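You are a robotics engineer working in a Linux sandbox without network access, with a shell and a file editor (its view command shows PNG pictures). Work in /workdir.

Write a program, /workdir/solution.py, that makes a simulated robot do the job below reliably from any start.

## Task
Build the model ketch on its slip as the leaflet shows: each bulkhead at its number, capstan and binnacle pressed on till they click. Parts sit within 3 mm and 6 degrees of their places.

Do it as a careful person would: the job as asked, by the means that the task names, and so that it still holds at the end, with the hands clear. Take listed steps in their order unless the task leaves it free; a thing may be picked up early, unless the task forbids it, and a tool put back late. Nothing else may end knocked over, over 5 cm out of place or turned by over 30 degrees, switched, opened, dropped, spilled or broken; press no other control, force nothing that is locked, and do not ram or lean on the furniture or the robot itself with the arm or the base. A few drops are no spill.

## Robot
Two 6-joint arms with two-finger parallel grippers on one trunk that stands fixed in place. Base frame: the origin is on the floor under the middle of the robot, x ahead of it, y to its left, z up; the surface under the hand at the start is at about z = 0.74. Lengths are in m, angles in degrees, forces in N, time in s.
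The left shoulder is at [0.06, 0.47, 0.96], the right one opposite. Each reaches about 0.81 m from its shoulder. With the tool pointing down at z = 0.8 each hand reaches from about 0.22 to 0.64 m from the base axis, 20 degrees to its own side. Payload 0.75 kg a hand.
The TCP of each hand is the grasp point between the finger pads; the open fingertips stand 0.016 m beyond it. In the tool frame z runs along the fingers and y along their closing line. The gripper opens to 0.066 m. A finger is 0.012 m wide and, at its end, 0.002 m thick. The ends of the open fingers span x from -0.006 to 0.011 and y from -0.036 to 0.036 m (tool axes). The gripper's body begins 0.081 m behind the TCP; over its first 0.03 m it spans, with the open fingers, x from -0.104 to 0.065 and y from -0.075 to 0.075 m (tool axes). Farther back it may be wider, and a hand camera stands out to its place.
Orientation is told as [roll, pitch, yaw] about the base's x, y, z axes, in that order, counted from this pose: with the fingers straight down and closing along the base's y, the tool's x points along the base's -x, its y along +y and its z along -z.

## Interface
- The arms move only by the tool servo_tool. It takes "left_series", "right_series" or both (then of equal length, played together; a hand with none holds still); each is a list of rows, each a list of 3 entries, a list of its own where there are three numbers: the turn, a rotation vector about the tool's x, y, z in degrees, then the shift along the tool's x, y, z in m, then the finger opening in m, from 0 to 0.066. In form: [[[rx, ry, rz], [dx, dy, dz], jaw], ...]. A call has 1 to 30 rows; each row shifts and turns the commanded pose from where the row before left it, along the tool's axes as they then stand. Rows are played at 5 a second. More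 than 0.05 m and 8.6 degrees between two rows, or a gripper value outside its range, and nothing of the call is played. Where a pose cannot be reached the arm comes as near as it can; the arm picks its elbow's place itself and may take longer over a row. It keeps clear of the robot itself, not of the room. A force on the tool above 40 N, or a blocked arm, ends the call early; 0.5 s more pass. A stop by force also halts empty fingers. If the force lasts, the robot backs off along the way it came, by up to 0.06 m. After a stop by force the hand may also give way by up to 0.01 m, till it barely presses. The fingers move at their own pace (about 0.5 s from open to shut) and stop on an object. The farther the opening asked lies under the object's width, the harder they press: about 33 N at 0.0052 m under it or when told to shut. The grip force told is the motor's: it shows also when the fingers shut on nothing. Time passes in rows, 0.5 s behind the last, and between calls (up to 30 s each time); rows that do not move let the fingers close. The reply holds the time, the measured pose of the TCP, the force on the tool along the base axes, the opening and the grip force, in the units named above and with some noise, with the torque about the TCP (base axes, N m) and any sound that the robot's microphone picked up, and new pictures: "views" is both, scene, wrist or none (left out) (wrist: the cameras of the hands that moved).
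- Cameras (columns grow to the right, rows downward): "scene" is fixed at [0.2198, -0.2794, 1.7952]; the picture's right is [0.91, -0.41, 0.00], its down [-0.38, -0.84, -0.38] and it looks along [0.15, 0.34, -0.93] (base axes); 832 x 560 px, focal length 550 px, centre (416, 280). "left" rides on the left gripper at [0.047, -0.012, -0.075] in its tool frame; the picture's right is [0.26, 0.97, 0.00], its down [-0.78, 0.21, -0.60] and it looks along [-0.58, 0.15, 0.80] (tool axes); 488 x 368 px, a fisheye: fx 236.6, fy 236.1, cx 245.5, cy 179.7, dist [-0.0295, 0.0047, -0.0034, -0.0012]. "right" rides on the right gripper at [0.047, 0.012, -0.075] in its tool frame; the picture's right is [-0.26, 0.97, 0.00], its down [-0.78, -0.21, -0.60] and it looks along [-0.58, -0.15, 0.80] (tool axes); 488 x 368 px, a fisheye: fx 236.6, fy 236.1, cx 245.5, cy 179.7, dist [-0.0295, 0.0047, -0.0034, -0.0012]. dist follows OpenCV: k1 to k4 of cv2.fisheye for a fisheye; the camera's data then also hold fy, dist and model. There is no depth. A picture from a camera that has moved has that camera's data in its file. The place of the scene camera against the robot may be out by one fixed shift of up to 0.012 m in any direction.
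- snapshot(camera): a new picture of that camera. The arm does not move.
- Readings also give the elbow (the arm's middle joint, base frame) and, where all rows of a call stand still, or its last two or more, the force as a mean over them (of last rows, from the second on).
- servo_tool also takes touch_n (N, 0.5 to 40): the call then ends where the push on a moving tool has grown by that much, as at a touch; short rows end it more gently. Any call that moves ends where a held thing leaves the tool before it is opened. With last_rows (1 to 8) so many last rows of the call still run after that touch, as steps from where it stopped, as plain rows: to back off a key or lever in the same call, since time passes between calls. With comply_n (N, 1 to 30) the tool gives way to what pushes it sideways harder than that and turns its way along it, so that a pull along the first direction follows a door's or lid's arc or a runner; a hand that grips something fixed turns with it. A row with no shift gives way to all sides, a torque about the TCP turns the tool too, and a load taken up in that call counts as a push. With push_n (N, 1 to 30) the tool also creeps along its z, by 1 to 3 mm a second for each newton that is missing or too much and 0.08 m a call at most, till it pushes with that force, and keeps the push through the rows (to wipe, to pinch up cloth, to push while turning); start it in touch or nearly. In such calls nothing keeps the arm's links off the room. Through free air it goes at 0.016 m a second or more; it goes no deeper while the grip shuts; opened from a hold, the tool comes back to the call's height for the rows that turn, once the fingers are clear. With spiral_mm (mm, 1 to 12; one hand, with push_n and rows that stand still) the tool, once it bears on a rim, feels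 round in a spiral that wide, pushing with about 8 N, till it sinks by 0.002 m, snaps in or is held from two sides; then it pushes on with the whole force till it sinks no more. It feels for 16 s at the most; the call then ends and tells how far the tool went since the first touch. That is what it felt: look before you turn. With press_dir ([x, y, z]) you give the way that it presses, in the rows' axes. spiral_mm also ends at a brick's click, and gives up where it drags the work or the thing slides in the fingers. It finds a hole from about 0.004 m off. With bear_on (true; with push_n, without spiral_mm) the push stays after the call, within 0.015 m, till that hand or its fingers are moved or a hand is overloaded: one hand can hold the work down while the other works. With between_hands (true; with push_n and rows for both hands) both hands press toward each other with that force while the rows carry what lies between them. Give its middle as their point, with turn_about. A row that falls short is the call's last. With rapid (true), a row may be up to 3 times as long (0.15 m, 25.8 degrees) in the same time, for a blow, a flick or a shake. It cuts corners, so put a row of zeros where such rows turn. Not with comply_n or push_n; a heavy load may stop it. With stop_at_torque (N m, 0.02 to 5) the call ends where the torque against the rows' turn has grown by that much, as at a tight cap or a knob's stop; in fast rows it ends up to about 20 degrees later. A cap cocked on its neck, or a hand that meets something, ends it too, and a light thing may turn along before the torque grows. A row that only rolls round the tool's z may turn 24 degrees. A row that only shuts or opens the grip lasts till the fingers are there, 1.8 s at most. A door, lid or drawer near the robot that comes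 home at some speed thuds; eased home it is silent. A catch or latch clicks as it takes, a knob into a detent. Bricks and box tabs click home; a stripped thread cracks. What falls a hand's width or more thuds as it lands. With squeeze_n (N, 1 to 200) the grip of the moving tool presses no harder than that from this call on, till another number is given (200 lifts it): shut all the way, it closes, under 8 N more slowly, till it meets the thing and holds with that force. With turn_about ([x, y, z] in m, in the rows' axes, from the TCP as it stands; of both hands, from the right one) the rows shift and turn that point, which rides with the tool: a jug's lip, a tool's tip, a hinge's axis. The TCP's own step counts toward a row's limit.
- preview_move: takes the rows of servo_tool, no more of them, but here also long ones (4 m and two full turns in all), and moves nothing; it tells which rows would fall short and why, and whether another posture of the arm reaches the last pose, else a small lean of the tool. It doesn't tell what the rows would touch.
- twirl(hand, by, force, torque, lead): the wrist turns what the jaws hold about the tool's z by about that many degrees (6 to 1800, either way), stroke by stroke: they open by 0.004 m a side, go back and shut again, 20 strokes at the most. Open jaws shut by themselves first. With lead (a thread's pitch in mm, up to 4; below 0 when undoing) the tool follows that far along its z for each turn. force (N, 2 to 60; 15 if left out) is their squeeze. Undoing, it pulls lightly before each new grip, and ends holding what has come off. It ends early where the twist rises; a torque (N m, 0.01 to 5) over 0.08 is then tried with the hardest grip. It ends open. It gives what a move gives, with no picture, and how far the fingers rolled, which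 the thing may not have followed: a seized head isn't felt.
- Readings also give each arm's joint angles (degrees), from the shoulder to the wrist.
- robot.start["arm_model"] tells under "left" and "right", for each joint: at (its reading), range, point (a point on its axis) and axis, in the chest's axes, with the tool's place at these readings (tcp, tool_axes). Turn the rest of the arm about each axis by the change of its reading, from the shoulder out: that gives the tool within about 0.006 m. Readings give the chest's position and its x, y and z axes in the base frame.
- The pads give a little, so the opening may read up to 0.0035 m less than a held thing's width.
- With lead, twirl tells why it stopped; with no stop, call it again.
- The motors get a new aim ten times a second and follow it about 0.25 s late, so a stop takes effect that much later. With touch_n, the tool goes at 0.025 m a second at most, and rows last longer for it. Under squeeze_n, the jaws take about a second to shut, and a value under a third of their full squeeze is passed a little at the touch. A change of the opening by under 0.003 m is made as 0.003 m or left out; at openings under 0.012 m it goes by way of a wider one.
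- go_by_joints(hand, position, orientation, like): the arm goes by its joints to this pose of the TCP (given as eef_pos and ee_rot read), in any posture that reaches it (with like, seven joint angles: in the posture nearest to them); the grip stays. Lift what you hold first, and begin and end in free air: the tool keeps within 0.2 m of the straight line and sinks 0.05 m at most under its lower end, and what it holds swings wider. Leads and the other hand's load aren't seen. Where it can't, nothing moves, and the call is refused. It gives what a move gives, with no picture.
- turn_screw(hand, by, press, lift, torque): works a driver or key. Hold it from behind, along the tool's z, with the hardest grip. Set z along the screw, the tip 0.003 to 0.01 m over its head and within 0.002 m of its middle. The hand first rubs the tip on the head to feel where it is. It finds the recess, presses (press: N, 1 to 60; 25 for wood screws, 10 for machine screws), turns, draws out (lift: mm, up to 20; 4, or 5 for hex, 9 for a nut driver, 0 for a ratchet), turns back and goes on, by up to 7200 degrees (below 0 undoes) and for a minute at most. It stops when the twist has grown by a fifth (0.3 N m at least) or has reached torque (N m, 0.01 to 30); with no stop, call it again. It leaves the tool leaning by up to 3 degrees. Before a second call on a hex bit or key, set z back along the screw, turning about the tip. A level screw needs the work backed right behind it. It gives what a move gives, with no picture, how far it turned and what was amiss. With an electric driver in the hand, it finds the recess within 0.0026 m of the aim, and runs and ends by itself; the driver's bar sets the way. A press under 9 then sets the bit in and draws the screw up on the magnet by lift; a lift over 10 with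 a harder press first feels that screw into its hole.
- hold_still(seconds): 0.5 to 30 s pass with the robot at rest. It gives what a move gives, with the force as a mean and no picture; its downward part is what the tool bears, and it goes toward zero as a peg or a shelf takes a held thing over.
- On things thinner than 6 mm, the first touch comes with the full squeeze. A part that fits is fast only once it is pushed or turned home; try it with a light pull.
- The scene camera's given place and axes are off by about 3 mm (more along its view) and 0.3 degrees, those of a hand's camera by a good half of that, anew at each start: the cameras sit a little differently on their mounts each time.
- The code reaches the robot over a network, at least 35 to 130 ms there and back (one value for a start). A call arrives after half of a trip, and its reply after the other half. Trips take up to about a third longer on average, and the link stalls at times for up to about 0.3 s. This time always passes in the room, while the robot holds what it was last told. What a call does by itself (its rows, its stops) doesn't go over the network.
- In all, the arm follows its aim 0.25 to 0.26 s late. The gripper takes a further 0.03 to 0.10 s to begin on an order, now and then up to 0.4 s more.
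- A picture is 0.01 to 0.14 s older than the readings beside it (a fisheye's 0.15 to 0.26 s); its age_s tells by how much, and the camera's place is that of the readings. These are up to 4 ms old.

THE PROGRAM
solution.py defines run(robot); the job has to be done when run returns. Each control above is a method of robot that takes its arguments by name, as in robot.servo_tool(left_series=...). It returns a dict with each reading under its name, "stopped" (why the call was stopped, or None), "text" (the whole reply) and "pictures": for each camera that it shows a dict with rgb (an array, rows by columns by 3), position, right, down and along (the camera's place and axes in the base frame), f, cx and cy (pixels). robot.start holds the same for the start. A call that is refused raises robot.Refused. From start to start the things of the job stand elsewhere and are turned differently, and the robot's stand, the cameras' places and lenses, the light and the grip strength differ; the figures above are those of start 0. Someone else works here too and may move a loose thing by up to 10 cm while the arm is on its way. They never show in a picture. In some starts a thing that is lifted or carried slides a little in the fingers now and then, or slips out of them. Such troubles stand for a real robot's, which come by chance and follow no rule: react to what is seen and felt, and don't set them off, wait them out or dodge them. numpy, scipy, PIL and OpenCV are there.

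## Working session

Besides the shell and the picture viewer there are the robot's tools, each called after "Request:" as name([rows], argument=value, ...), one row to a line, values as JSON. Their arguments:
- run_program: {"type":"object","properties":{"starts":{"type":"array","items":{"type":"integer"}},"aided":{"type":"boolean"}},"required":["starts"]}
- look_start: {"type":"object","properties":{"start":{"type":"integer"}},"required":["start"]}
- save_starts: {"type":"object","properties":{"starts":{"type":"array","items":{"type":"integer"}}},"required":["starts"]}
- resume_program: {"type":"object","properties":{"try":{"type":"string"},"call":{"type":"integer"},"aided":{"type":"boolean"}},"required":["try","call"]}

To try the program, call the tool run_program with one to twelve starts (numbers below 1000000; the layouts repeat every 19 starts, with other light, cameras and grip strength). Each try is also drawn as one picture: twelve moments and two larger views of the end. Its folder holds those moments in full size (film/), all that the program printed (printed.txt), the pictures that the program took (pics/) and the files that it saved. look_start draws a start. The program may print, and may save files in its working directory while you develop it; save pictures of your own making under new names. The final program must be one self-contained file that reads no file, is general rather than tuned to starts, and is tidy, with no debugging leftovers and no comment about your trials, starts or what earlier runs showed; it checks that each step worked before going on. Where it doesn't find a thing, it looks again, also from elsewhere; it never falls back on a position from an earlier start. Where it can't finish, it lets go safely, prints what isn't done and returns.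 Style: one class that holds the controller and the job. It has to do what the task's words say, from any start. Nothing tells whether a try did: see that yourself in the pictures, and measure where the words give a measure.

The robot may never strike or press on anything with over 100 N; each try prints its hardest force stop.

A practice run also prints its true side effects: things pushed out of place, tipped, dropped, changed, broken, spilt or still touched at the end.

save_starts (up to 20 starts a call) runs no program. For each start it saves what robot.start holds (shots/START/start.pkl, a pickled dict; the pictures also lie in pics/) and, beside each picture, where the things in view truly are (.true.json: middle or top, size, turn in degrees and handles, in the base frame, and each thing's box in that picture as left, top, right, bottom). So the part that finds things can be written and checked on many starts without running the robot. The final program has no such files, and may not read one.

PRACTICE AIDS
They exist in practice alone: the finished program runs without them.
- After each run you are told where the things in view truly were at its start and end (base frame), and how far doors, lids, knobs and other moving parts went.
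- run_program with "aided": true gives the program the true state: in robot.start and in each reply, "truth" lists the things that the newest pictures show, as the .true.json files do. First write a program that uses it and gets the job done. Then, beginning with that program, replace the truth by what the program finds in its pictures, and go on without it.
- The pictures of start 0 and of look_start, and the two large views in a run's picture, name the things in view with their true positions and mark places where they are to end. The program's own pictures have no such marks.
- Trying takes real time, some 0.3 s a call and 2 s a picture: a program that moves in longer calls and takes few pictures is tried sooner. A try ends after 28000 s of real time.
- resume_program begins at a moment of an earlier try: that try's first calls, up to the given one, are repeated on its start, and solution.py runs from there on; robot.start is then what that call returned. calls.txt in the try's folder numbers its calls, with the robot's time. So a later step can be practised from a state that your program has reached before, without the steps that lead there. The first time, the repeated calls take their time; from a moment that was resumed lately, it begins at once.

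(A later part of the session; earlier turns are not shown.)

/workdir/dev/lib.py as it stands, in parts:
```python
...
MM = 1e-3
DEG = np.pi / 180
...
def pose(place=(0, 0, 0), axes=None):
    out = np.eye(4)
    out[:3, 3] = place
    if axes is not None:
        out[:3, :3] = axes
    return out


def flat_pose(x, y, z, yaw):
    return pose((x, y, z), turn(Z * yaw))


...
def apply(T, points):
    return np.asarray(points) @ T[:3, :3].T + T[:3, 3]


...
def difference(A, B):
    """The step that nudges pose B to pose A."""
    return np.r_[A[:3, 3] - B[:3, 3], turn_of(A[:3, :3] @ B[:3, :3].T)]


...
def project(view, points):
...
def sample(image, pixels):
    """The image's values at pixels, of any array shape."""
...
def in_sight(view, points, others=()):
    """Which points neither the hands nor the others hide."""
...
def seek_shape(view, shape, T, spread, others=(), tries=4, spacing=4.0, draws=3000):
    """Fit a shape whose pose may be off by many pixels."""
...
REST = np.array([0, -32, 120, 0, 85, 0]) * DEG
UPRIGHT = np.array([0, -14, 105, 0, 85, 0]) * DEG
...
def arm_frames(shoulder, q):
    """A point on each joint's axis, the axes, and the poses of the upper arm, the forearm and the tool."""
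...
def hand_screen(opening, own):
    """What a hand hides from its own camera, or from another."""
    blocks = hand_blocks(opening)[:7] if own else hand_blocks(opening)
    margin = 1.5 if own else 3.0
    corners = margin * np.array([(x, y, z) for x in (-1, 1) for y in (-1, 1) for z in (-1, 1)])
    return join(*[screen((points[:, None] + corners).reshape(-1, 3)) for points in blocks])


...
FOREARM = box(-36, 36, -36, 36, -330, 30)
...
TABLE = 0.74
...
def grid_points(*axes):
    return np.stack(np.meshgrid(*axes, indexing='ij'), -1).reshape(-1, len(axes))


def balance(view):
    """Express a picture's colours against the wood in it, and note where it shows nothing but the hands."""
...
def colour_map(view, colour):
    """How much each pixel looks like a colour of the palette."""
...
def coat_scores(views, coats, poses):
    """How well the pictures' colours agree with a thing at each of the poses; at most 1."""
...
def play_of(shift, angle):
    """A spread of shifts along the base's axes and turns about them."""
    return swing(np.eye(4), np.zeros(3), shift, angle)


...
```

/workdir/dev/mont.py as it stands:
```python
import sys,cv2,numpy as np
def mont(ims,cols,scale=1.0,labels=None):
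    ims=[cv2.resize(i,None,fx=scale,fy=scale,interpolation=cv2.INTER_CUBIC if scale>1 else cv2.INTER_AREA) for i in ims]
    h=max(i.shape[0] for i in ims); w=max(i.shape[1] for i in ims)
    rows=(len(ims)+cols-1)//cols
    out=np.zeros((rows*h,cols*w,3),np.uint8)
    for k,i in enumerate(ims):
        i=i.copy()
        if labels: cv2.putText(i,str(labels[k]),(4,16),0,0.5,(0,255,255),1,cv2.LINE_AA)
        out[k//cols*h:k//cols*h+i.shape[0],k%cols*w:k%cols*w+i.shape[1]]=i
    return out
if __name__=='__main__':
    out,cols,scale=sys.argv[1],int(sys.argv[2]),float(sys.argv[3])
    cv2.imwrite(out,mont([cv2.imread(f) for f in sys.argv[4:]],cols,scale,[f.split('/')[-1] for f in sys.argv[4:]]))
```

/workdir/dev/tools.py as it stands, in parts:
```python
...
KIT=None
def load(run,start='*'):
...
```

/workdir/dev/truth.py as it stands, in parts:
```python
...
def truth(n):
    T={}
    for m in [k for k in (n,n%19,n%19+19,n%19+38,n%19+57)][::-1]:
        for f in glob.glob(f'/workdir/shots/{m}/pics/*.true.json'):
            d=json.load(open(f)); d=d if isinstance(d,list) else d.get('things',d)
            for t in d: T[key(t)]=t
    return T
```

Request:
run_program(starts=[248,250,252,254,256,259], aided=true)

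```text
start 248: the program ran to its end; ended at 939 s after 461 calls; force stops 0; side effects: none; picture: runs/039_start248/film.png
truly, at the start (base frame, m): keel building slip middle [0.515, 0.043, 0.791], turned -96.0 degrees; bulkhead middle [0.424, 0.389, 0.773], turned 0.0 degrees; bulkhead middle [0.556, 0.388, 0.773], turned 0.0 degrees; bulkhead middle [0.336, 0.39, 0.773], turned 0.0 degrees; bulkhead middle [0.6, 0.388, 0.773], turned 0.0 degrees; bulkhead middle [0.468, 0.389, 0.773], turned 0.0 degrees; bulkhead middle [0.38, 0.39, 0.773], turned 0.0 degrees; bulkhead middle [0.512, 0.389, 0.773], turned 0.0 degrees; ship deck middle [0.46, -0.234, 0.76], turned 2.0 degrees; ship cabin middle [0.302, -0.358, 0.761], turned -25.0 degrees; dinghy middle [0.446, -0.352, 0.756], turned 64.0 degrees; short mast middle [0.551, -0.348, 0.816], turned -88.0 degrees; tall mast middle [0.601, -0.346, 0.841], turned -88.0 degrees; capstan middle [0.499, -0.365, 0.761], turned -122.0 degrees; binnacle middle [0.58, -0.397, 0.753], turned -92.0 degrees; ship fittings board middle [0.464, -0.282, 0.755], turned -88.0 degrees
truly, at the end (base frame, m): keel building slip middle [0.365, 0.124, 0.791], turned -139.0 degrees; bulkhead middle [0.276, 0.047, 0.801], turned -139.0 degrees; bulkhead middle [0.558, 0.388, 0.773], turned -1.0 degrees; bulkhead middle [0.338, 0.39, 0.773], turned -1.0 degrees; bulkhead middle [0.371, 0.13, 0.801], turned -139.0 degrees; bulkhead middle [0.47, 0.389, 0.773], turned -1.0 degrees; bulkhead middle [0.441, 0.41, 0.764], turned -95.0 degrees; bulkhead middle [0.467, 0.212, 0.801], turned 41.0 degrees; ship deck middle [0.46, -0.234, 0.76], turned 2.0 degrees; ship cabin middle [0.302, -0.358, 0.761], turned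 -25.0 degrees; dinghy middle [0.446, -0.352, 0.756], turned 64.0 degrees; short mast middle [0.551, -0.348, 0.816], turned -88.0 degrees; tall mast middle [0.601, -0.346, 0.841], turned -88.0 degrees; capstan middle [0.499, -0.365, 0.761], turned -122.0 degrees; binnacle middle [0.58, -0.397, 0.753], turned -92.0 degrees; bulkhead board middle [0.47, 0.389, 0.75], turned -91.0 degrees

start 250: the program ran to its end; ended at 1104 s after 502 calls; force stops 0; side effects: none; picture: runs/039_start250/film.png
truly, at the start (base frame, m): keel building slip middle [0.509, 0.045, 0.791], turned -88.0 degrees; bulkhead middle [0.427, 0.404, 0.773], turned -11.0 degrees; bulkhead middle [0.556, 0.379, 0.773], turned -11.0 degrees; bulkhead middle [0.34, 0.421, 0.773], turned -11.0 degrees; bulkhead middle [0.599, 0.37, 0.773], turned -11.0 degrees; bulkhead middle [0.47, 0.396, 0.773], turned -11.0 degrees; bulkhead middle [0.383, 0.413, 0.773], turned -11.0 degrees; bulkhead middle [0.513, 0.387, 0.773], turned -11.0 degrees; ship deck middle [0.457, -0.226, 0.76], turned 1.0 degrees; ship cabin middle [0.299, -0.379, 0.761], turned 43.0 degrees; dinghy middle [0.392, -0.341, 0.756], turned -89.0 degrees; short mast middle [0.545, -0.341, 0.816], turned -89.0 degrees; tall mast middle [0.595, -0.341, 0.841], turned -89.0 degrees; capstan middle [0.462, -0.412, 0.753], turned 167.0 degrees; binnacle middle [0.508, -0.415, 0.749], turned -86.0 degrees; ship fittings board middle [0.459, -0.274, 0.755], turned -89.0 degrees
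truly, at the end (base frame, m): keel building slip middle [0.331, 0.09, 0.791], turned -102.0 degrees; bulkhead middle [0.307, -0.024, 0.801], turned -102.0 degrees; bulkhead middle [0.554, 0.379, 0.773], turned -11.0 degrees; bulkhead middle [0.338, 0.422, 0.773], turned -11.0 degrees; bulkhead middle [0.587, 0.29, 0.751], turned 79.0 degrees; bulkhead middle [0.468, 0.396, 0.773], turned -11.0 degrees; bulkhead middle [0.351, 0.181, 0.801], turned 78.0 degrees; bulkhead middle [0.29, -0.128, 0.743], turned -83.0 degrees; ship deck middle [0.457, -0.226, 0.76], turned 1.0 degrees; ship cabin middle [0.299, -0.379, 0.761], turned 43.0 degrees; dinghy middle [0.392, -0.341, 0.756], turned -89.0 degrees; short mast middle [0.545, -0.341, 0.816], turned -89.0 degrees; tall mast middle [0.595, -0.341, 0.841], turned -89.0 degrees; capstan middle [0.462, -0.412, 0.753], turned 167.0 degrees; binnacle middle [0.508, -0.415, 0.749], turned -86.0 degrees; bulkhead board middle [0.468, 0.396, 0.75], turned -101.0 degrees

start 252: the program ran to its end; ended at 1141 s after 580 calls; force stops 0; side effects: ship frame on the floor; picture: runs/039_start252/film.png
truly, at the start (base frame, m): keel building slip middle [0.614, 0.097, 0.791], turned -91.0 degrees; bulkhead middle [0.517, 0.43, 0.773], turned 7.0 degrees; bulkhead middle [0.648, 0.447, 0.773], turned 7.0 degrees; bulkhead middle [0.43, 0.418, 0.773], turned 7.0 degrees; bulkhead middle [0.691, 0.452, 0.773], turned 7.0 degrees; bulkhead middle [0.56, 0.435, 0.773], turned 7.0 degrees; bulkhead middle [0.473, 0.424, 0.773], turned 7.0 degrees; bulkhead middle [0.604, 0.441, 0.773], turned 7.0 degrees; ship deck middle [0.556, -0.186, 0.76], turned -1.0 degrees; ship cabin middle [0.377, -0.309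, 0.758], turned 157.0 degrees; dinghy middle [0.487, -0.298, 0.756], turned -91.0 degrees; short mast middle [0.64, -0.304, 0.816], turned -91.0 degrees; tall mast middle [0.69, -0.305, 0.841], turned -91.0 degrees; capstan middle [0.557, -0.369, 0.751], turned 1.0 degrees; binnacle middle [0.608, -0.351, 0.753], turned -79.0 degrees
truly, at the end (base frame, m): keel building slip middle [0.57, 0.115, 0.791], turned -48.0 degrees; bulkhead middle [0.648, 0.029, 0.801], turned 132.0 degrees; bulkhead middle [0.586, 0.468, 0.773], turned 22.0 degrees; bulkhead middle [0.381, 0.387, 0.773], turned 22.0 degrees; bulkhead middle [0.564, 0.122, 0.801], turned -48.0 degrees; bulkhead middle [0.504, 0.436, 0.773], turned 22.0 degrees; bulkhead middle [0.371, 0.47, 0.003], turned -145.0 degrees; bulkhead middle [0.479, 0.216, 0.801], turned -48.0 degrees; ship deck middle [0.556, -0.186, 0.76], turned -1.0 degrees; ship cabin middle [0.377, -0.309, 0.758], turned 157.0 degrees; dinghy middle [0.487, -0.298, 0.756], turned -91.0 degrees; short mast middle [0.64, -0.304, 0.816], turned -91.0 degrees; tall mast middle [0.69, -0.305, 0.841], turned -91.0 degrees; capstan middle [0.557, -0.369, 0.751], turned 1.0 degrees; binnacle middle [0.608, -0.351, 0.753], turned -79.0 degrees; bulkhead board middle [0.504, 0.436, 0.75], turned -68.0 degrees

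start 254: the program ran to its end; ended at 20 s after 9 calls; force stops 0; side effects: none; picture: runs/039_start254/film.png
truly, at the start (base frame, m): keel building slip middle [0.418, 0.085, 0.791], turned -89.0 degrees; bulkhead middle [0.375, 0.441, 0.773], turned 4.0 degrees; bulkhead middle [0.507, 0.45, 0.773], turned 4.0 degrees; bulkhead middle [0.287, 0.434, 0.773], turned 4.0 degrees; bulkhead middle [0.551, 0.453, 0.773], turned 4.0 degrees; bulkhead middle [0.419, 0.444, 0.773], turned 4.0 degrees; bulkhead middle [0.331, 0.437, 0.773], turned 4.0 degrees; bulkhead middle [0.463, 0.447, 0.773], turned 4.0 degrees; ship deck middle [0.408, -0.215, 0.76], turned -3.0 degrees; ship cabin middle [0.248, -0.35, 0.761], turned 36.0 degrees; dinghy middle [0.354, -0.297, 0.756], turned -179.0 degrees; short mast middle [0.488, -0.336, 0.816], turned -93.0 degrees; tall mast middle [0.538, -0.339, 0.841], turned -93.0 degrees; capstan middle [0.402, -0.297, 0.761], turned -93.0 degrees; binnacle middle [0.453, -0.331, 0.757], turned -89.0 degrees; ship fittings board middle [0.407, -0.263, 0.755], turned -93.0 degrees
truly, at the end (base frame, m): keel building slip middle [0.418, 0.085, 0.791], turned -89.0 degrees; bulkhead middle [0.375, 0.441, 0.773], turned 4.0 degrees; bulkhead middle [0.507, 0.45, 0.773], turned 4.0 degrees; bulkhead middle [0.287, 0.434, 0.773], turned 4.0 degrees; bulkhead middle [0.551, 0.453, 0.773], turned 4.0 degrees; bulkhead middle [0.419, 0.444, 0.773], turned 4.0 degrees; bulkhead middle [0.331, 0.437, 0.773], turned 4.0 degrees; bulkhead middle [0.463, 0.447, 0.773], turned 4.0 degrees; ship deck middle [0.408, -0.215, 0.76], turned -3.0 degrees; ship cabin middle [0.248, -0.35, 0.761], turned 36.0 degrees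; dinghy middle [0.354, -0.297, 0.756], turned -179.0 degrees; short mast middle [0.488, -0.336, 0.816], turned -93.0 degrees; tall mast middle [0.538, -0.339, 0.841], turned -93.0 degrees; capstan middle [0.402, -0.297, 0.761], turned -93.0 degrees; binnacle middle [0.453, -0.331, 0.757], turned -89.0 degrees; bulkhead board middle [0.419, 0.444, 0.75], turned -86.0 degrees

start 256: the program ran to its end; ended at 820 s after 370 calls; force stops 0; side effects: ship frame is still touched; picture: runs/039_start256/film.png
truly, at the start (base frame, m): keel building slip middle [0.539, 0.054, 0.791], turned -93.0 degrees; bulkhead middle [0.407, 0.391, 0.773], turned 6.0 degrees; bulkhead middle [0.539, 0.404, 0.773], turned 6.0 degrees; bulkhead middle [0.32, 0.382, 0.773], turned 6.0 degrees; bulkhead middle [0.583, 0.408, 0.773], turned 6.0 degrees; bulkhead middle [0.451, 0.395, 0.773], turned 6.0 degrees; bulkhead middle [0.364, 0.386, 0.773], turned 6.0 degrees; bulkhead middle [0.495, 0.4, 0.773], turned 6.0 degrees; ship deck middle [0.435, -0.244, 0.76], turned 1.0 degrees; ship cabin middle [0.298, -0.373, 0.761], turned -18.0 degrees; dinghy middle [0.37, -0.359, 0.756], turned -89.0 degrees; short mast middle [0.523, -0.359, 0.816], turned -89.0 degrees; tall mast middle [0.573, -0.358, 0.841], turned -89.0 degrees; capstan middle [0.421, -0.376, 0.761], turned -89.0 degrees; binnacle middle [0.508, -0.435, 0.749], turned 116.0 degrees; ship fittings board middle [0.437, -0.292, 0.755], turned -89.0 degrees
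truly, at the end (base frame, m): keel building slip middle [0.394, 0.097, 0.791], turned -122.0 degrees; bulkhead middle [0.332, -0.003, 0.801], turned 59.0 degrees; bulkhead middle [0.538, 0.404, 0.773], turned 6.0 degrees; bulkhead middle [0.32, 0.382, 0.773], turned 6.0 degrees; bulkhead middle [0.525, 0.081, 0.765], turned 19.0 degrees; bulkhead middle [0.451, 0.395, 0.773], turned 6.0 degrees; bulkhead middle [0.286, 0.004, 1.026], turned -58.0 degrees; bulkhead middle [0.494, 0.4, 0.773], turned 6.0 degrees; ship deck middle [0.435, -0.244, 0.76], turned 1.0 degrees; ship cabin middle [0.298, -0.373, 0.761], turned -18.0 degrees; dinghy middle [0.37, -0.359, 0.756], turned -89.0 degrees; short mast middle [0.523, -0.359, 0.816], turned -89.0 degrees; tall mast middle [0.573, -0.358, 0.841], turned -89.0 degrees; capstan middle [0.421, -0.376, 0.761], turned -89.0 degrees; binnacle middle [0.508, -0.435, 0.749], turned 116.0 degrees; ship fittings board middle [0.437, -0.292, 0.755], turned -89.0 degrees

start 259: the program ran to its end; ended at 744 s after 307 calls; force stops 0; side effects: ship frame on the floor; ship frame is still touched; picture: runs/039_start259/film.png
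truly, at the start (base frame, m): keel building slip middle [0.495, 0.036, 0.791], turned -99.0 degrees; bulkhead middle [0.423, 0.377, 0.773], turned -4.0 degrees; bulkhead middle [0.555, 0.367, 0.773], turned -4.0 degrees; bulkhead middle [0.335, 0.384, 0.773], turned -4.0 degrees; bulkhead middle [0.599, 0.364, 0.773], turned -4.0 degrees; bulkhead middle [0.467, 0.374, 0.773], turned -4.0 degrees; bulkhead middle [0.379, 0.381, 0.773], turned -4.0 degrees; bulkhead middle [0.511, 0.371, 0.773], turned -4.0 degrees; ship deck middle [0.453, -0.242, 0.76], turned 0.0 degrees; ship cabin middle [0.322, -0.408, 0.759], turned -22.0 degrees; dinghy middle [0.387, -0.356, 0.756], turned -90.0 degrees; short mast middle [0.54, -0.358, 0.816], turned -90.0 degrees; tall mast middle [0.59, -0.358, 0.841], turned -90.0 degrees; capstan middle [0.487, -0.325, 0.761], turned -109.0 degrees; binnacle middle [0.558, -0.394, 0.757], turned 64.0 degrees; ship fittings board middle [0.455, -0.29, 0.755], turned -90.0 degrees
truly, at the end (base frame, m): keel building slip middle [0.379, 0.075, 0.791], turned -129.0 degrees; bulkhead middle [0.298, 0.127, 0.003], turned -121.0 degrees; bulkhead middle [0.554, 0.367, 0.773], turned -4.0 degrees; bulkhead middle [0.335, 0.384, 0.773], turned -4.0 degrees; bulkhead middle [0.554, 0.18, 0.752], turned 169.0 degrees; bulkhead middle [0.466, 0.374, 0.773], turned -4.0 degrees; bulkhead middle [0.279, -0.001, 1.024], turned 121.0 degrees; bulkhead middle [0.51, 0.371, 0.773], turned -4.0 degrees; ship deck middle [0.453, -0.242, 0.76], turned 0.0 degrees; ship cabin middle [0.322, -0.408, 0.759], turned -22.0 degrees; dinghy middle [0.387, -0.356, 0.756], turned -90.0 degrees; short mast middle [0.54, -0.358, 0.816], turned -90.0 degrees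; tall mast middle [0.59, -0.358, 0.841], turned -90.0 degrees; capstan middle [0.487, -0.325, 0.761], turned -109.0 degrees; binnacle middle [0.558, -0.394, 0.757], turned 64.0 degrees; ship fittings board middle [0.455, -0.29, 0.755], turned -90.0 degrees
```

```bash
cd /workdir && python3 dev/lg.py 039 | cut -c1-2600; cat runs/039_start254/log.txt | cut -c1-200 | tail -20
```

```text
== 248 S46 [87]DROP b1 (0.389 0.176 0.866 y-157 t0) [88] ['heard: thud'] [89]TROUBLE ('dropped') [100]examine b1 (0.327 0.224 0.719 y106 t0) [105]found b1 (0.329 0.267 0.743 y78 t89) [8. 0.8 -0.7] 5s [115]hand_over B1+143 [202]DROP b4 (0.483 0.208 0.877 y-155 t2) [204]TROUBLE ('dropped') [213]examine b4 (0.529 0.135 0.758 y6 t90) [217]found b4 (0.530 0.133 0.742 y21 t90) [5.8 -1.2 -0.8] 4s [224]TROUBLE ('the fingers missed the b4') [234]examine b4 (0.529 0.136 0.758 y4 t90) [238]found b4 (0.530 0.133 0.742 y-41 t89) [6.3 -1.2 -0.4] 5s [246]TROUBLE ('the fingers missed the b4') [256]examine b4 (0.529 0.135 0.758 y4 t90) [260]found b4 (0.529 0.132 0.742 y-44 t89) [7.3 -2.3 -1. ] 5s [270]hand_over B4+157 [357]DROP b6 (0.422 0.336 0.840 y-169 t1) [358] ['heard: thud'] [359]TROUBLE ('dropped') [370]examine b6 (0.439 0.426 0.719 y124 t0) [374]found b6 (0.466 0.391 0.764 y-91 t90) [9.1 -0.7 -0.4] 6s [374]TROUBLE ('no way to take the b6') [381]examine b6 (0.438 0.426 0.719 y124 t0) [385]found b6 (0.466 0.391 0.764 y-77 t90) [9. -0.8 -0.4] 5s [385]TROUBLE ('no way to take the b6') [385]FAILED b6 [25. 206.1 -11.9] [-5.2 -97.8 -67. ] sim 812 cpu 104 rss 420 [397]DROP b7 (0.510 0.334 0.833 y-168 t1) [399]TROUBLE ('dropped') [408]examine b7 (0.517 0.346 0.719 y16 t0) [413]found b7 (0.507 0.343 0.747 y12 t1) [7.6 -1.6 -0.5] 6s B7+115 [461]UNDONE ['b6'] [461]calls 461 pictures 96 sim 939 real 787 cpu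 116 rss 420
== 250 S44 [71]DROP b1 (0.415 0.172 0.845 y-177 t25) [72] ['heard: thud'] [73]TROUBLE ('dropped') [84]examine b1 (0.455 0.195 0.758 y51 t90) [88]found b1 (0.456 0.193 0.742 y79 t90) [-4.4 1.1 -0.5] 4s [97]hand_over B1+111 [166]DROP b4 (0.555 0.307 0.832 y-174 t0) [168]TROUBLE ('dropped') [177]examine b4 (0.553 0.281 0.758 y9 t90) [181]found b4 (0.558 0.299 0.752 y86 t88) [-4.8 1.9 -0. ] 4s [181]TROUBLE ('no way to take the b4') [188]examine b4 (0.555 0.296 0.758 y-13 t90) [192]found b4 (0.558 0.299 0.751 y78 t90) [-5.3 2.2 -0.2] 4s [192]TROUBLE ('no way to take the b4') [192]FAILED b4 [228.5 201.2 -24.8] [-44.6 86.6 -64.5] sim 425 cpu 64 rss 414 [203]DROP b6 (0.386 0.307 0.855 y-52 t0) [204] ['heard: thud'] [205]TROUBLE ('dropped') [213]examine b6 (0.386 0.305 0.758 y131 t90) [217]found b6 (0.382 0.306 0.745 y80 t81) [-6.1 1.5 -0.5] 5s [227]hand_over [293]FF [-0.2 -0.7 21. ] q3 137 [296]TROUBLE ('the slip is not where it was') [333]TROUBLE ('the slip is nowhere to be seen') B6+233 [401]DROP b7 (0.454 0.325 0.828 y-157 t5) [403]TROUBLE ('dropped') [415]examine b7 (0.469 0.294 0.758 y-135 t90) [419]found b7 (0.473 0.297 0.743 y60 t90) [-4.9 1.3 -0.5] 5s [428]hand_over [442]REPLY servo_tool stopped in row 1 (left hand): the held thing left the tool; the commanded pose is n [442]TROUBLE ('the right arm stopped short: stopped in row 1 (left hand): the held thing left the tool; t [457]examine b7 (0.293 -0.043 0.719 y62 t0) [469]examine b7 (0.308 -0.073 0.758 y-91 t90) [473]examine b7 (0.312 -0.018 0.719 y-76 t0) [477]examine b7 (0.321 0.031 0.719 y-81 t0) [483]examine b7 (0.282 -0.116 0.758 y-69 t90) [488]found b7 (0.283 -0.101 0.743 y133 t89) [-2.9 2.5 -0.4] 24s [488]TROUBLE ('no way to take the b7') [498]examine b7 (0.288 -0.101 0.758 y-86 t90) [502]found b7 (0.283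 -0.103 0.744 y142 t89) [-2.4 0.6 0.6] 6s [502]TROUBLE ('no way to take the b7') [502]FAILED b7 [-72. -325.9 -31.8] [91.1 -1.3 16.1] sim 1104 cpu 192 rss 435 [502]UNDONE ['b4', 'b7'] [502]calls 502 pictures 126 sim 1104 real 1055 cpu 193 rss 435
== 252 S41 [96]DROP b1 (0.533 0.255 0.821 y-129 t46) [98]TROUBLE ('dropped') [108]examine b1 (0.563 0.268 0.758 y144 t90) [112]found b1 (0.543 0.254 0.742 y-104 t89) [-0.4 -1.7 -1.1] 5s [134]hand_over B1+149 [190]drag rack [217]DROP b4 (0.550 0.272 0.836 y-122 t20) [218] ['heard: thud'] [219]TROUBLE ('dropped') [228]examine b4 (0.561 0.272 0.719 y57 t0) [232]examine b4 (0.563 0.271 0.719 y-118 t0) [236]found b4 -124 t0) [-0.6 -1.3 -0.4] 8s B4+97 [299]DROP b6 (0.414 0.198 0.901 y102 t0) [301] ['heard: thud'] [301]TROUBLE ('dropped') [313]examine b6 (0.450 0.534 0.719 y106 t0) [339]examine b6 (0.443 0.522 0.758 y89 t90) [352]TROUBLE ('the b6 is nowhere to be seen') [361]examine b6 (0.456 0.522 0.719 y-45 t0) [379]examine b6 (0.485 0.296 0.758 y-101 t90) [391]TROUBLE ('the b6 is nowhere to be seen') [404]examine b6 (0.520 0.053 0.719 y144 t0) [424]TROUBLE ('the b6 is nowhere to be seen') [424]FAILED b6 [6.3 206.3 -27.3] [0.1 0.2 -79.7] sim 881 cpu 102 rss 398 [435]DROP b7 (0.490 0.328 0.857 y-28 t2) [436] ['heard: thud'] [437]TROUBLE ('dropped') [448]examine b7 (0.523 0.287 0.758 y8 t90) [452]found b7 (0.527 0.299 0.741 y154 t88) [1.7 -0.5 -2.5] 6s [501]hand_over B7+293 [580]UNDONE ['b6'] [580]calls 580 pictures 135 sim 1141 real 934 cpu 130 rss 398
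== 254 [9]Traceback (most recent call last): !!LookupError: the slip is nowhere to be seen
== 256 S42 [67]DROP b1 (0.403 0.160 0.874 y111 t4) [68] ['heard: thud'] [69]TROUBLE ('dropped') [80]examine b1 (0.406 0.262 0.719 y123 t0) [85]found b1 (0.376 0.232 0.747 y-38 t83) [-4.2 -0.1 -0.6] 5s [96]hand_over B1+109 [162]DROP b4 (0.409 0.120 0.895 y-125 t1) [164]TROUBLE ('dropped') [173]examine b4 (0.376 0.511 0.758 y141 t90) [178]examine b4 (0.443 0.581 0.758 y-107 t90) [183]examine b4 (0.296 0.528 0.758 y173 t90) [198]examine b4 (0.477 -0.515 0.719 y152 t0) [220]TROUBLE ('the b4 is nowhere to be seen') [229]examine b4 (0.265 0.524 0.719 y37 t0) [233]examine b4 (0.452 0.597 0.719 y-76 t0) [240]examine b4 (0.459 -0.488 0.758 y-51 t90) [252]examine b4 (0.537 0.063 0.758 y-114 t90) [257]examine b4 (0.485 0.018 0.758 y5 t90) [261]found b4 (0.529 0.032 0.790 y-130 t0) [-5.4 -0.7 0. ] 13s [270]set_aside left [270]put_down [289]examine b4 (0.355 0.538 0.719 y-6 t0) [293]examine b4 (0.452 0.614 0.719 y106 t0) [298]examine b4 (0.297 0.530 0.758 y171 t90) [304]examine b4 (0.510 0.085 0.719 y104 t0) [309]examine b4 (0.556 0.091 0.758 y-162 t90) [314]found b4 (0.520 0.079 0.790 y19 t1) [-5. -1.9 -0.5] 12s [314]TROUBLE ('no way to take the b4') [314]FAILED b4 [126.5 -24. 13.8] [112.2 -140.2 0.5] sim 711 cpu 91 rss 415 [327]DROP b6 (0.421 0.285 0.864 y-148 t0) [328] ['heard: thud'] [329]TROUBLE ('dropped') [338]examine b6 (0.282 0.307 0.758 y-42 t90) [342]found b6 (0.320 0.314 0.754 y87 t76) [-5.1 -0.9 -0.9] 6s [353]hand_over [370]set_aside right [370]TROUBLE ('no place to put down the b6') [370]set_aside right [370]TROUBLE ('no place to put down the b6') [370]FAILED b6 [-153.5 -147.4 243.3] [68.1 -33.7 30.5] sim 820 cpu 107 rss 415 [370]set_aside right [370]TROUBLE ('no place to put down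 the b6') [370]set_aside right [370]TROUBLE ('no place to put down the b6') [370]set_aside right [370]TROUBLE ('no place to put down the b6') [370]set_aside right [370]TROUBLE ('no place to put down the b6') [370]FAILED b7 [29.3 188.7 -27.9] [-0. -0. -52.3] sim 820 cpu 110 rss 415 [370]set_aside right [370]TROUBLE ('no place to put down the b6') [370]UNDONE ['b4', 'b6', 'b7'] [370]calls 370 pictures 101 sim 820 real 671 cpu 110 rss 415
== 259 S45 [68]DROP b1 (0.292 0.000 0.928 y53 t0) [69] ['heard: thud, thud'] [70] ['heard: thud'] [70]TROUBLE ('dropped') [112]TROUBLE ('the b1 is nowhere to be seen') [121]examine b1 (0.357 0.576 0.719 y163 t0) [148]TROUBLE ('the b1 is nowhere to be seen') [167]examine b1 (0.292 0.258 0.719 y-60 t0) [181]TROUBLE ('the b1 is nowhere to be seen') [181]FAILED b1 [116. 390.4 -27.3] [-0.2 0.1 -56.4] sim 472 cpu 59 rss 412 [191]DROP b4 (0.490 0.191 0.869 y-151 t4) [192] ['heard: thud'] [193]TROUBLE ('dropped') [204]examine b4 (0.525 0.188 0.758 y-13 t90) [208]found b4 (0.530 0.188 0.759 y-15 t71) [1.5 2.2 -0.3] 4s [208]TROUBLE ('no way to take the b4') [215]examine b4 (0.526 0.189 0.758 y-15 t90) [219]found b4 (0.530 0.188 0.759 y166 t71) [1.5 2.1 -0.1] 4s [219]TROUBLE ('no way to take the b4') [219]FAILED b4 [145.5 100.1 -16.8] [-38.8 106.2 -42.1] sim 555 cpu 70 rss 412 [230]DROP b6 (0.430 0.215 0.879 y-94 t3) [231] ['heard: thud'] [232]TROUBLE ('dropped') [241]examine b6 (0.503 0.220 0.719 y117 t0) [246]found b6 (0.449 0.216 0.765 y82 t48) [1.7 1.6 -0.6] 4s [256]set_aside left [256]put_down [276]examine b6 (0.412 0.531 0.758 y-92 t90) [280]found b6 (0.406 0.536 0.741 y88 t89) [0. 0.7 -1.3] 6s [290]hand_over [307]set_aside right [307]TROUBLE ('no place to put down the b6') [307]set_aside right [307]TROUBLE ('no place to put down the b6') [307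]FAILED b6 [-150.5 -130.1 241.9] [66.5 -37.2 34.9] sim 744 cpu 96 rss 412 [307]set_aside right [307]TROUBLE ('no place to put down the b6') [307]set_aside right [307]TROUBLE ('no place to put down the b6') [307]set_aside right [307]TROUBLE ('no place to put down the b6') [307]set_aside right [307]TROUBLE ('no place to put down the b6') [307]FAILED b7 [49.1 184.9 -27.7] [-0.1 -0. -56.4] sim 744 cpu 98 rss 412 [307]set_aside right [307]TROUBLE ('no place to put down the b6') [307]UNDONE ['b1', 'b4', 'b6', 'b7'] [307]calls 307 pictures 94 sim 744 real 600 cpu 98 rss 412
[5] found bench (0.599 0.078 0.740 y0 t0)  2s
[9] Traceback (most recent call last):
  File "solution.py", line 2593, in run
    d.survey(); ok=[]
    ~~~~~~~~^^
  File "solution.py", line 2526, in survey
    super().survey(); s.note('SURVEY sim %.0f'%s.reply['time_s'],[a.errors[0]/DEG for a in s.arms.values()]); s.checkpoint('survey')
    ~~~~~~~~~~~~~~^^
  File "solution.py", line 1695, in survey
    self.find(base, views)
    ~~~~~~~~~^^^^^^^^^^^^^
  File "solution.py", line 2513, in find
    t=time.process_time(); super().find(thing,*a); s.note('found',thing.name,brief(s.place(thing)),s.true_err(thing),'%.0fs'%(time.process_time()-t))
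                           ~~~~~~~~~~~~^^^^^^^^^^
  File "solution.py", line 1521, in find
    raise LookupError(f'the {thing.name} is nowhere to be seen')
LookupError: the slip is nowhere to be seen

[9] calls 9 pictures 3 sim 20 real 24 cpu 6 rss 373
```

```bash
cd /workdir && cat runs/039_start254/steps.txt | cut -c1-150 | head -30; ls runs/039_start254/pics; cat src/seek.py | sed -n 1,125p
```

```text
[0] overview
[0] travel left arr
[2] travel right arr
[5]    see scene bench 0.81/292 ok 8.2mm 0.3deg
[5] found bench (0.599 0.078 0.740 y0 t0)  2s
[5] overview
[6] overview 1
[6] travel left arr
[7] travel right arr
[9] Traceback (most recent call last):
  File "solution.py", line 2593, in run
    d.survey(); ok=[]
    ~~~~~~~~^^
  File "solution.py", line 2526, in survey
    super().survey(); s.note('SURVEY sim %.0f'%s.reply['time_s'],[a.errors[0]/DEG for a in s.arms.values()]); s.checkpoint('survey')
    ~~~~~~~~~~~~~~^^
  File "solution.py", line 1695, in survey
    self.find(base, views)
    ~~~~~~~~~^^^^^^^^^^^^^
  File "solution.py", line 2513, in find
    t=time.process_time(); super().find(thing,*a); s.note('found',thing.name,brief(s.place(thing)),s.true_err(thing),'%.0fs'%(time.process_time()-t))
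                           ~~~~~~~~~~~~^^^^^^^^^^
  File "solution.py", line 1521, in find
    raise LookupError(f'the {thing.name} is nowhere to be seen')
LookupError: the slip is nowhere to be seen

[9] calls 9 pictures 3 sim 20 real 24 cpu 6 rss 373
000_left.json
000_left.png
000_right.json
000_right.png
000_scene.json
000_scene.png
006_scene.json
006_scene.png
007_scene.json
007_scene.png
011_scene.json
011_scene.png


# ---------------------------------------------------------------- finding things by their colours
# A colour is given against the bench's wood, in logarithms, by its ranges of red less green, blue less green and brightness.

PALETTE = {'bench': ((-0.05, 0.05), (-0.07, 0.07), (-0.7, 0.3)),
           'wood': ((0.0, 0.14), (-0.28, -0.06), (-1.0, 0.2)), 'mat': ((-0.5, -0.3), (0.0, 0.13), (-1.0, -0.2)),
           'brown': ((0.16, 0.26), (-0.15, -0.02), (-0.7, 0.0)), 'mahogany': ((0.18, 0.4), (-0.28, 0.1), (-1.7, -0.55)),
           'iron': ((-0.18, 0.0), (0.1, 0.3), (-1.8, -0.55)), 'brass': ((-0.25, 0.3), (-1.2, -0.42), (-1.5, 0.3)),
           'spar': ((0.12, 0.27), (-0.38, -0.19), (-0.9, 0.1)), 'white': ((-0.14, -0.05), (0.14, 0.25), (-0.25, 0.7)),
           'red': ((0.5, 0.95), (0.0, 0.2), (-1.1, 0.0)), 'orange': ((0.27, 0.42), (-0.62, -0.33), (-1.2, 0.0)),
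           'yellow': ((-0.04, 0.1), (-1.15, -0.5), (-1.2, 0.1)), 'green': ((-0.85, -0.45), (-0.4, -0.18), (-1.1, -0.2)),
           'blue': ((-0.85, -0.4), (0.42, 0.65), (-1.0, 0.1)), 'purple': ((0.05, 0.25), (0.5, 0.9), (-1.0, 0.0))}


def alike(first, second):
    """Whether two colours of the palette overlap."""
    return all(a[0] < b[1] and b[0] < a[1] for a, b in zip(PALETTE[first], PALETTE[second]))


def grid_points(*axes):
    return np.stack(np.meshgrid(*axes, indexing='ij'), -1).reshape(-1, len(axes))


def balance(view):
    """Express a picture's colours against the wood in it, and note where it shows nothing but the hands."""
    pixels = project(view, grid_points(np.arange(0.25, 0.65, 0.01), np.arange(-0.6, 0.6, 0.01), [TABLE]))
    shades = np.log(sample(view.smooth, pixels[in_picture(view, pixels)]) + 10)
    red, green, blue = shades.T
    wood = shades[(0 < red - green) & (red - green < 0.3) & (0.08 < green - blue) & (green - blue < 0.6) & (green > 4)]
    tones = np.log(view.smooth + 10) - (np.median(wood, 0) if len(wood) > 20 else np.log([170, 148, 115]))
    view.tones = np.dstack([tones[..., 0] - tones[..., 1], tones[..., 2] - tones[..., 1], tones.mean(2)]).astype(np.float32)
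    height, width = view.rgb.shape[:2]
    pixels = grid_points(np.arange(1.5, height, 4), np.arange(1.5, width, 4))[:, ::-1]
    far = view.pose[:3, 3] + pixel_rays(view, pixels) * (0.2 if view.fisheye else 1.1)
    free = (in_picture(view, pixels, 2) & in_sight(view, far)).reshape(height // 4, width // 4)
    view.free = cv2.resize(free.astype(np.float32), (width, height))


def colour_map(view, colour):
    """How much each pixel looks like a colour of the palette."""
    if colour not in view.maps:
        if not hasattr(view, 'tones'):
            balance(view)
        miss = (view.tones - np.clip(view.tones, *np.float32(PALETTE[colour]).T)) / np.float32((0.05, 0.05, 0.15))
        view.maps[colour] = np.exp(-np.sum(miss ** 2, 2) / 2) * view.free + 0.25 * (1 - view.free)
    return view.maps[colour]


def spots(views, key, points, taken, count):
    """Those of the points where the pictures best show a spot of the key's colour and size; taken are coats of
    other things, as arrays of corners."""
    score = 0
    for view in views:
        shown = colour_map(view, key.colour) * view.free
        for corners in taken:
            outline = cv2.convexHull(np.clip(project(view, corners), -1e4, 1e4).astype(np.int32))
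            cv2.polylines(cv2.fillConvexPoly(shown, outline, 0), [outline], True, 0, 5)
        width = 0.3 * key.size * view.focal[0] / np.linalg.norm(points.mean(0) - view.pose[:3, 3])
        shown = cv2.GaussianBlur(shown, (0, 0), width) - key.outlined * (key.size < 0.1) * cv2.GaussianBlur(shown, (0, 0), 2.5 * width)
        pixels = project(view, points)
        score = score + np.sqrt(np.maximum(sample(shown, pixels), 0) * in_picture(view, pixels))
    found = []
    while len(found) < count and score.max() > 0.1:
        found.append(points[score.argmax()])
        score = score * (np.linalg.norm(points - found[-1], axis=1) > min(0.6 * key.size, 0.03))
    return found


def coat_scores(views, coats, poses):
    """How well the pictures' colours agree with a thing at each of the poses; at most 1."""
    if len(poses) > 1000:
        return np.concatenate([coat_scores(views, coats, some) for some in np.array_split(poses, len(poses) // 1000 + 1)])
    axes, origins = poses[:, :3, :3], poses[:, None, :3, 3]
    angles = np.arange(12) * np.pi / 6
    total = weights = 1e-6
    for view, coat in ((view, coat) for view in views for coat in coats):
        def shown(points):
            return sample(colour_map(view, coat.colour), project(view, points @ axes.transpose(0, 2, 1) + origins))

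        sight = unit((view.pose[:3, 3] - origins) @ axes - coat.centre)
        slant = np.maximum(np.sum(coat.normals * sight, 2), 0)
        facing = np.minimum(3 * slant, 1)
        score = np.sum(facing * shown(coat.points), 1) / (facing.sum(1) + 1e-6)
        if coat.outlined:
            first = unit(np.cross(sight, (0.5, 0.6, 0.7)))
            ways = np.cos(angles)[:, None] * first + np.sin(angles)[:, None] * np.cross(sight, first)
            margin = 1.5 * MM + 0.04 * coat.size + 0.8 * np.linalg.norm(origins - view.pose[:3, 3], axis=2, keepdims=True) / view.focal[0]
            ring = coat.corners[np.argmax(ways @ coat.corners.T, 2)] + margin * ways
            score = score - shown(np.concatenate([ring, (ring + np.roll(ring, 1, 1)) / 2], 1)).mean(1)
        weight = np.sqrt(slant.mean(1) * coat.area) * (2 if coat.key else 1)
        total, weights = total + weight * score, weights + weight
    return total / weights


def scatter(thing, poses, spread, random):
    """The poses, each shifted and turned about the thing's middle by a random step of the spread."""
    steps, out = random.normal(size=(len(poses), spread.shape[1])) @ spread.T, poses.copy()
    out[:, :3, :3] = Rotation.from_rotvec(steps[:, 3:]).as_matrix() @ poses[:, :3, :3]
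    out[:, :3, 3] += steps[:, :3] + (poses - out)[:, :3, :3] @ thing.solid.centre
    return out


def climb(views, thing, poses, spread, keep):
    """Take the poses whose colours agree best and improve them by random steps; gives them best first, with their scores."""
    random = np.random.default_rng(0)
    poses = poses[np.argsort(-coat_scores(views, thing.coats, poses))[:keep]]
    for scale in (1, 1, 0.6, 0.6, 0.35, 0.2):
        trials = scatter(thing, np.repeat(poses, 24, 0), scale * spread, random)
        trials[::24] = poses
        scores = coat_scores(views, thing.coats, trials).reshape(-1, 24)
        poses, scores = trials[scores.argmax(1) + 24 * np.arange(len(scores))], scores.max(1)
    return poses[np.argsort(-scores)], np.sort(scores)[::-1]


def distinct(thing, poses, shift, angle):
    """The indices of the poses that are not like an earlier one."""
    kept = []
    for k, T in enumerate(poses):
        same = (np.trace((T @ thing.turns)[:, :3, :3] @ poses[j, :3, :3].T, axis1=1, axis2=2).max() > 1 + 2 * np.cos(angle)
                and np.linalg.norm(apply(T, thing.solid.centre) - apply(poses[j], thing.solid.centre)) < shift for j in kept)
        if not any(same):
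            kept.append(k)
    return kept
```

View /workdir/runs/039_start254/pics/006_scene.png

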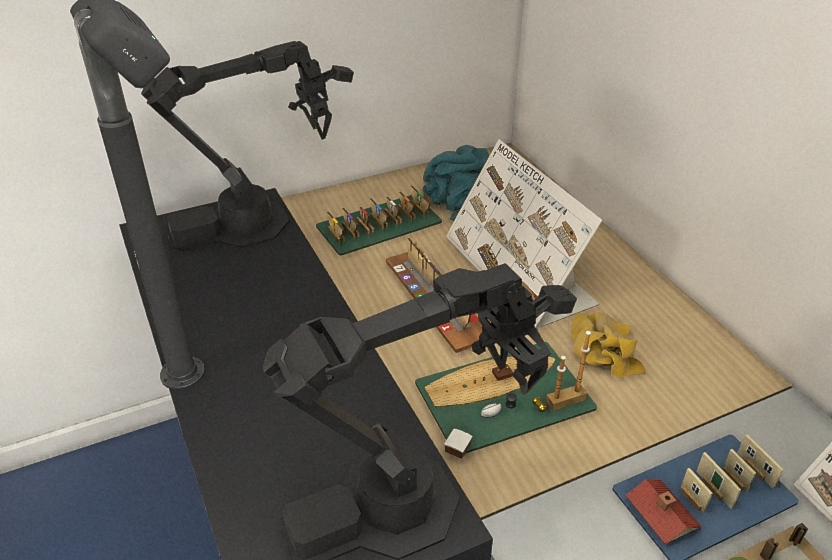

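```bash
cd /workdir/dev && cat > c88.py <<'E'
from tools import *
import tools,types
V=load(39,254); KIT=tools.KIT
for v in V:
    print(v.n,hasattr(v,'hands'),len(v.screens))
v=V[0]; balance(v); t=v.truth['slip']; T=flat_pose(*t['centre'][:2],TABLE,t['yaw']*DEG)
k=KIT['slip']
for c in k['coats']:
    px=project(v,apply(T,c.points[c.normals[:,2]>.5])); print(c.colour,np.median(sample(v.tones,px),0),sample(colour_map(v,c.colour),px).mean().round(2))
print(coat_scores([v],k['coats'],T[None]))
f=seek_shape(v,k['shape'],T,play_of((0.012, 0.012, 2 * MM), Z * 2.5 * DEG),[],2); print(f.share,f.merit,difference(f.pose,T),coat_scores([v],k['coats'],f.pose[None]))
E
python3 c88.py
```

```text
5 True 2
6 False 0
9 False 0
red [ 0.172  0.172 -0.471] 0.2
red [ 0.162  0.135 -0.737] 0.25
orange [-0.129  0.268 -0.636] 0.0
orange [-0.122  0.25  -1.11 ] 0.0
yellow [-0.128  0.257 -0.58 ] 0.0
yellow [-0.126  0.263 -0.638] 0.0
green [ 0.    -0.066 -0.417] 0.03
green [-0.132  0.256 -0.652] 0.0
blue [ 0.059  0.147 -0.336] 0.0
blue [-0.008  0.063 -0.253] 0.0
purple [ 0.134  0.131 -0.411] 0.16
purple [ 0.023  0.03  -0.121] 0.0
white [ 0.054  0.09  -0.306] 0.35
white [ 0.004 -0.006 -0.014] 0.01
brown [ 0.125 -0.082 -0.282] 0.55
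[0.155]
0.6350798780660862 0.5788781189451936 [-0.008 -0.013 -0.001  0.     0.     0.008] [0.341]
```

View /workdir/runs/039_start254/pics/011_scene.png

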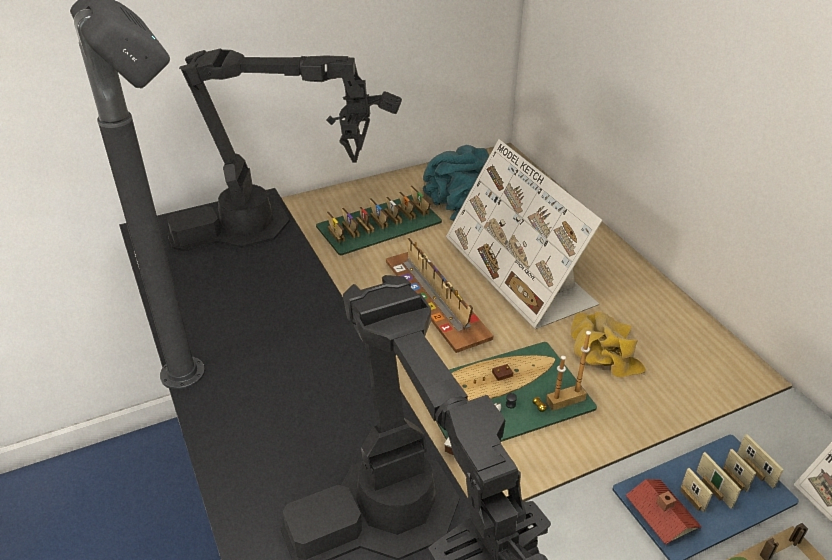

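```bash
cd /workdir/dev && cat > c89.py <<'E'
from tools import *
import glob
points = grid_points(np.arange(0.22, 0.65, 0.03), np.arange(-0.55, 0.6, 0.03), [TABLE])
postures = [REST] + [UPRIGHT + np.r_[waist, 0, 0, 0, 0, 0] * DEG for waist in (-30, -60, -90)]
seen=set()
for f in sorted(glob.glob('../runs/03[5-9]_start*/pics/000_scene.json')):
    k=int(f.split('start')[1].split('/')[0])
    if k%19 in seen and k!=254: continue
    seen.add(k%19); j=json.load(open(f)); eye=Record(pose=pose(j['position']),screens=[])
    out=[]
    for sh in (.47,-.47):
        r=[]
        for q in postures:
            fr=arm_frames(np.array([.06,sh,.96]),q); r.append(in_sight(eye,points,[(hand_screen(.066,False),fr.tool),(FOREARM,fr.forearm)]).mean())
        out.append(np.round(r,2))
    print(k,k%19,np.round(j['position'],2),*out)
E
python3 c89.py
```

```text
210 1 [ 0.13 -0.21  1.84] [1.   0.96 0.91 1.  ] [0.98 1.   1.   1.  ]
211 2 [ 0.13 -0.26  1.8 ] [1.   0.98 0.92 1.  ] [0.98 1.   1.   1.  ]
212 3 [-0.03  0.13  2.18] [0.96 0.85 0.88 1.  ] [1. 1. 1. 1.]
214 5 [0.13 0.05 2.2 ] [0.98 0.89 0.94 1.  ] [1. 1. 1. 1.]
215 6 [-0.02  0.1   2.21] [0.96 0.86 0.88 1.  ] [1. 1. 1. 1.]
217 8 [0.05 0.47 2.12] [0.92 0.88 0.91 1.  ] [1. 1. 1. 1.]
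219 10 [0.27 0.11 1.87] [0.99 0.88 0.97 1.  ] [1. 1. 1. 1.]
222 13 [0.13 0.26 1.82] [0.94 0.82 0.91 1.  ] [1. 1. 1. 1.]
223 14 [ 0.21 -0.15  1.86] [1.   0.94 0.93 1.  ] [0.99 1.   1.   1.  ]
225 16 [0.29 0.   1.86] [0.99 0.9  0.97 1.  ] [1. 1. 1. 1.]
227 18 [-0.03  0.11  2.19] [0.96 0.86 0.87 1.  ] [1. 1. 1. 1.]
228 0 [ 0.18 -0.25  1.8 ] [1.   0.98 0.93 1.  ] [0.98 1.   1.   1.  ]
232 4 [0.03 0.06 2.21] [0.97 0.87 0.9  1.  ] [1. 1. 1. 1.]
235 7 [-0.09  0.05  1.83] [0.99 0.91 0.79 0.93] [1. 1. 1. 1.]
237 9 [0.19 0.12 1.87] [0.98 0.86 0.94 1.  ] [1. 1. 1. 1.]
239 11 [0.24 0.1  1.87] [0.99 0.88 0.96 1.  ] [1. 1. 1. 1.]
240 12 [0.05 0.27 2.14] [0.92 0.87 0.91 1.  ] [1. 1. 1. 1.]
243 15 [0.09 0.01 1.85] [0.99 0.89 0.87 1.  ] [1. 1. 1. 1.]
254 7 [-0.25 -1.21  1.96] [1. 1. 1. 1.] [0.7  0.68 0.62 0.74]
```

```bash
cd /workdir && python3 - <<'E'
import glob,json,numpy as np,re
P={}
for f in glob.glob('runs/*_start*/pics/000_scene.json')+glob.glob('shots/*/pics/000_scene.json'):
    k=int(re.search(r'(?:start|shots/)(\d+)',f).group(1)); j=json.load(open(f)); P[k]=np.r_[j['position'],j['f']]
print(len(P)); A=np.array(list(P.values())); print(np.percentile(A,[0,5,50,95,100],axis=0).round(2))
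print({k:v.round(2).tolist() for k,v in sorted(P.items()) if abs(v[1])>.4 or v[0]<-.15 or v[0]>.35})
E
ls shots | tr '\n' ' '; du -sh runs shots; df -h . | tail -1
```

```text
72
[[-2.5000e-01 -1.2100e+00  1.2800e+00  4.1160e+02]
 [-1.0000e-01 -5.0000e-01  1.8000e+00  4.5151e+02]
 [ 1.3000e-01  9.0000e-02  1.8700e+00  6.6040e+02]
 [ 2.6000e-01  3.1000e-01  2.2100e+00  7.6930e+02]
 [ 3.0000e-01  4.7000e-01  2.2100e+00  7.6930e+02]]
{19: [0.04, -0.88, 1.74, 769.3], 101: [0.09, -0.79, 1.47, 661.6], 106: [-0.12, -0.75, 1.28, 718.9], 217: [0.05, 0.47, 2.12, 769.3], 254: [-0.25, -1.21, 1.96, 769.3]}
0 1 10 100 1005 101 102 103 104 105 106 107 11 12 13 14 15 16 17 18 19 2 20 200 201 202 203 204 205 206 207 208 209 21 24 3 38 4 43 5 6 62 7 8 9 15G	runs
160M	shots
/dev/vda        252G   18G   64G  22% /
```

Request:
save_starts(starts=[300,301,302,303,304,305,306,307,308,309,310,311,312,313,314,315,316,317,318,319])

```text
shots/300: start.pkl, pics/000_scene.true.json, pics/000_right.true.json, pics/000_left.true.json
shots/301: start.pkl, pics/000_scene.true.json, pics/000_right.true.json, pics/000_left.true.json
shots/302: start.pkl, pics/000_scene.true.json, pics/000_right.true.json, pics/000_left.true.json
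shots/303: start.pkl, pics/000_scene.true.json, pics/000_right.true.json, pics/000_left.true.json
shots/304: start.pkl, pics/000_scene.true.json, pics/000_right.true.json, pics/000_left.true.json
shots/305: start.pkl, pics/000_scene.true.json, pics/000_right.true.json, pics/000_left.true.json
shots/306: start.pkl, pics/000_scene.true.json, pics/000_right.true.json, pics/000_left.true.json
shots/307: start.pkl, pics/000_scene.true.json, pics/000_right.true.json, pics/000_left.true.json
shots/308: start.pkl, pics/000_scene.true.json, pics/000_right.true.json, pics/000_left.true.json
shots/309: start.pkl, pics/000_scene.true.json, pics/000_right.true.json, pics/000_left.true.json
shots/310: start.pkl, pics/000_scene.true.json, pics/000_right.true.json, pics/000_left.true.json
shots/311: start.pkl, pics/000_scene.true.json, pics/000_right.true.json, pics/000_left.true.json
shots/312: start.pkl, pics/000_scene.true.json, pics/000_right.true.json, pics/000_left.true.json
shots/313: start.pkl, pics/000_scene.true.json, pics/000_right.true.json, pics/000_left.true.json
shots/314: start.pkl, pics/000_scene.true.json, pics/000_right.true.json, pics/000_left.true.json
shots/315: start.pkl, pics/000_scene.true.json, pics/000_right.true.json, pics/000_left.true.json
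shots/316: start.pkl, pics/000_scene.true.json, pics/000_right.true.json, pics/000_left.true.json
shots/317: start.pkl, pics/000_scene.true.json, pics/000_right.true.json, pics/000_left.true.json
shots/318: start.pkl, pics/000_scene.true.json, pics/000_right.true.json, pics/000_left.true.json
shots/319: start.pkl, pics/000_scene.true.json, pics/000_right.true.json, pics/000_left.true.json
```

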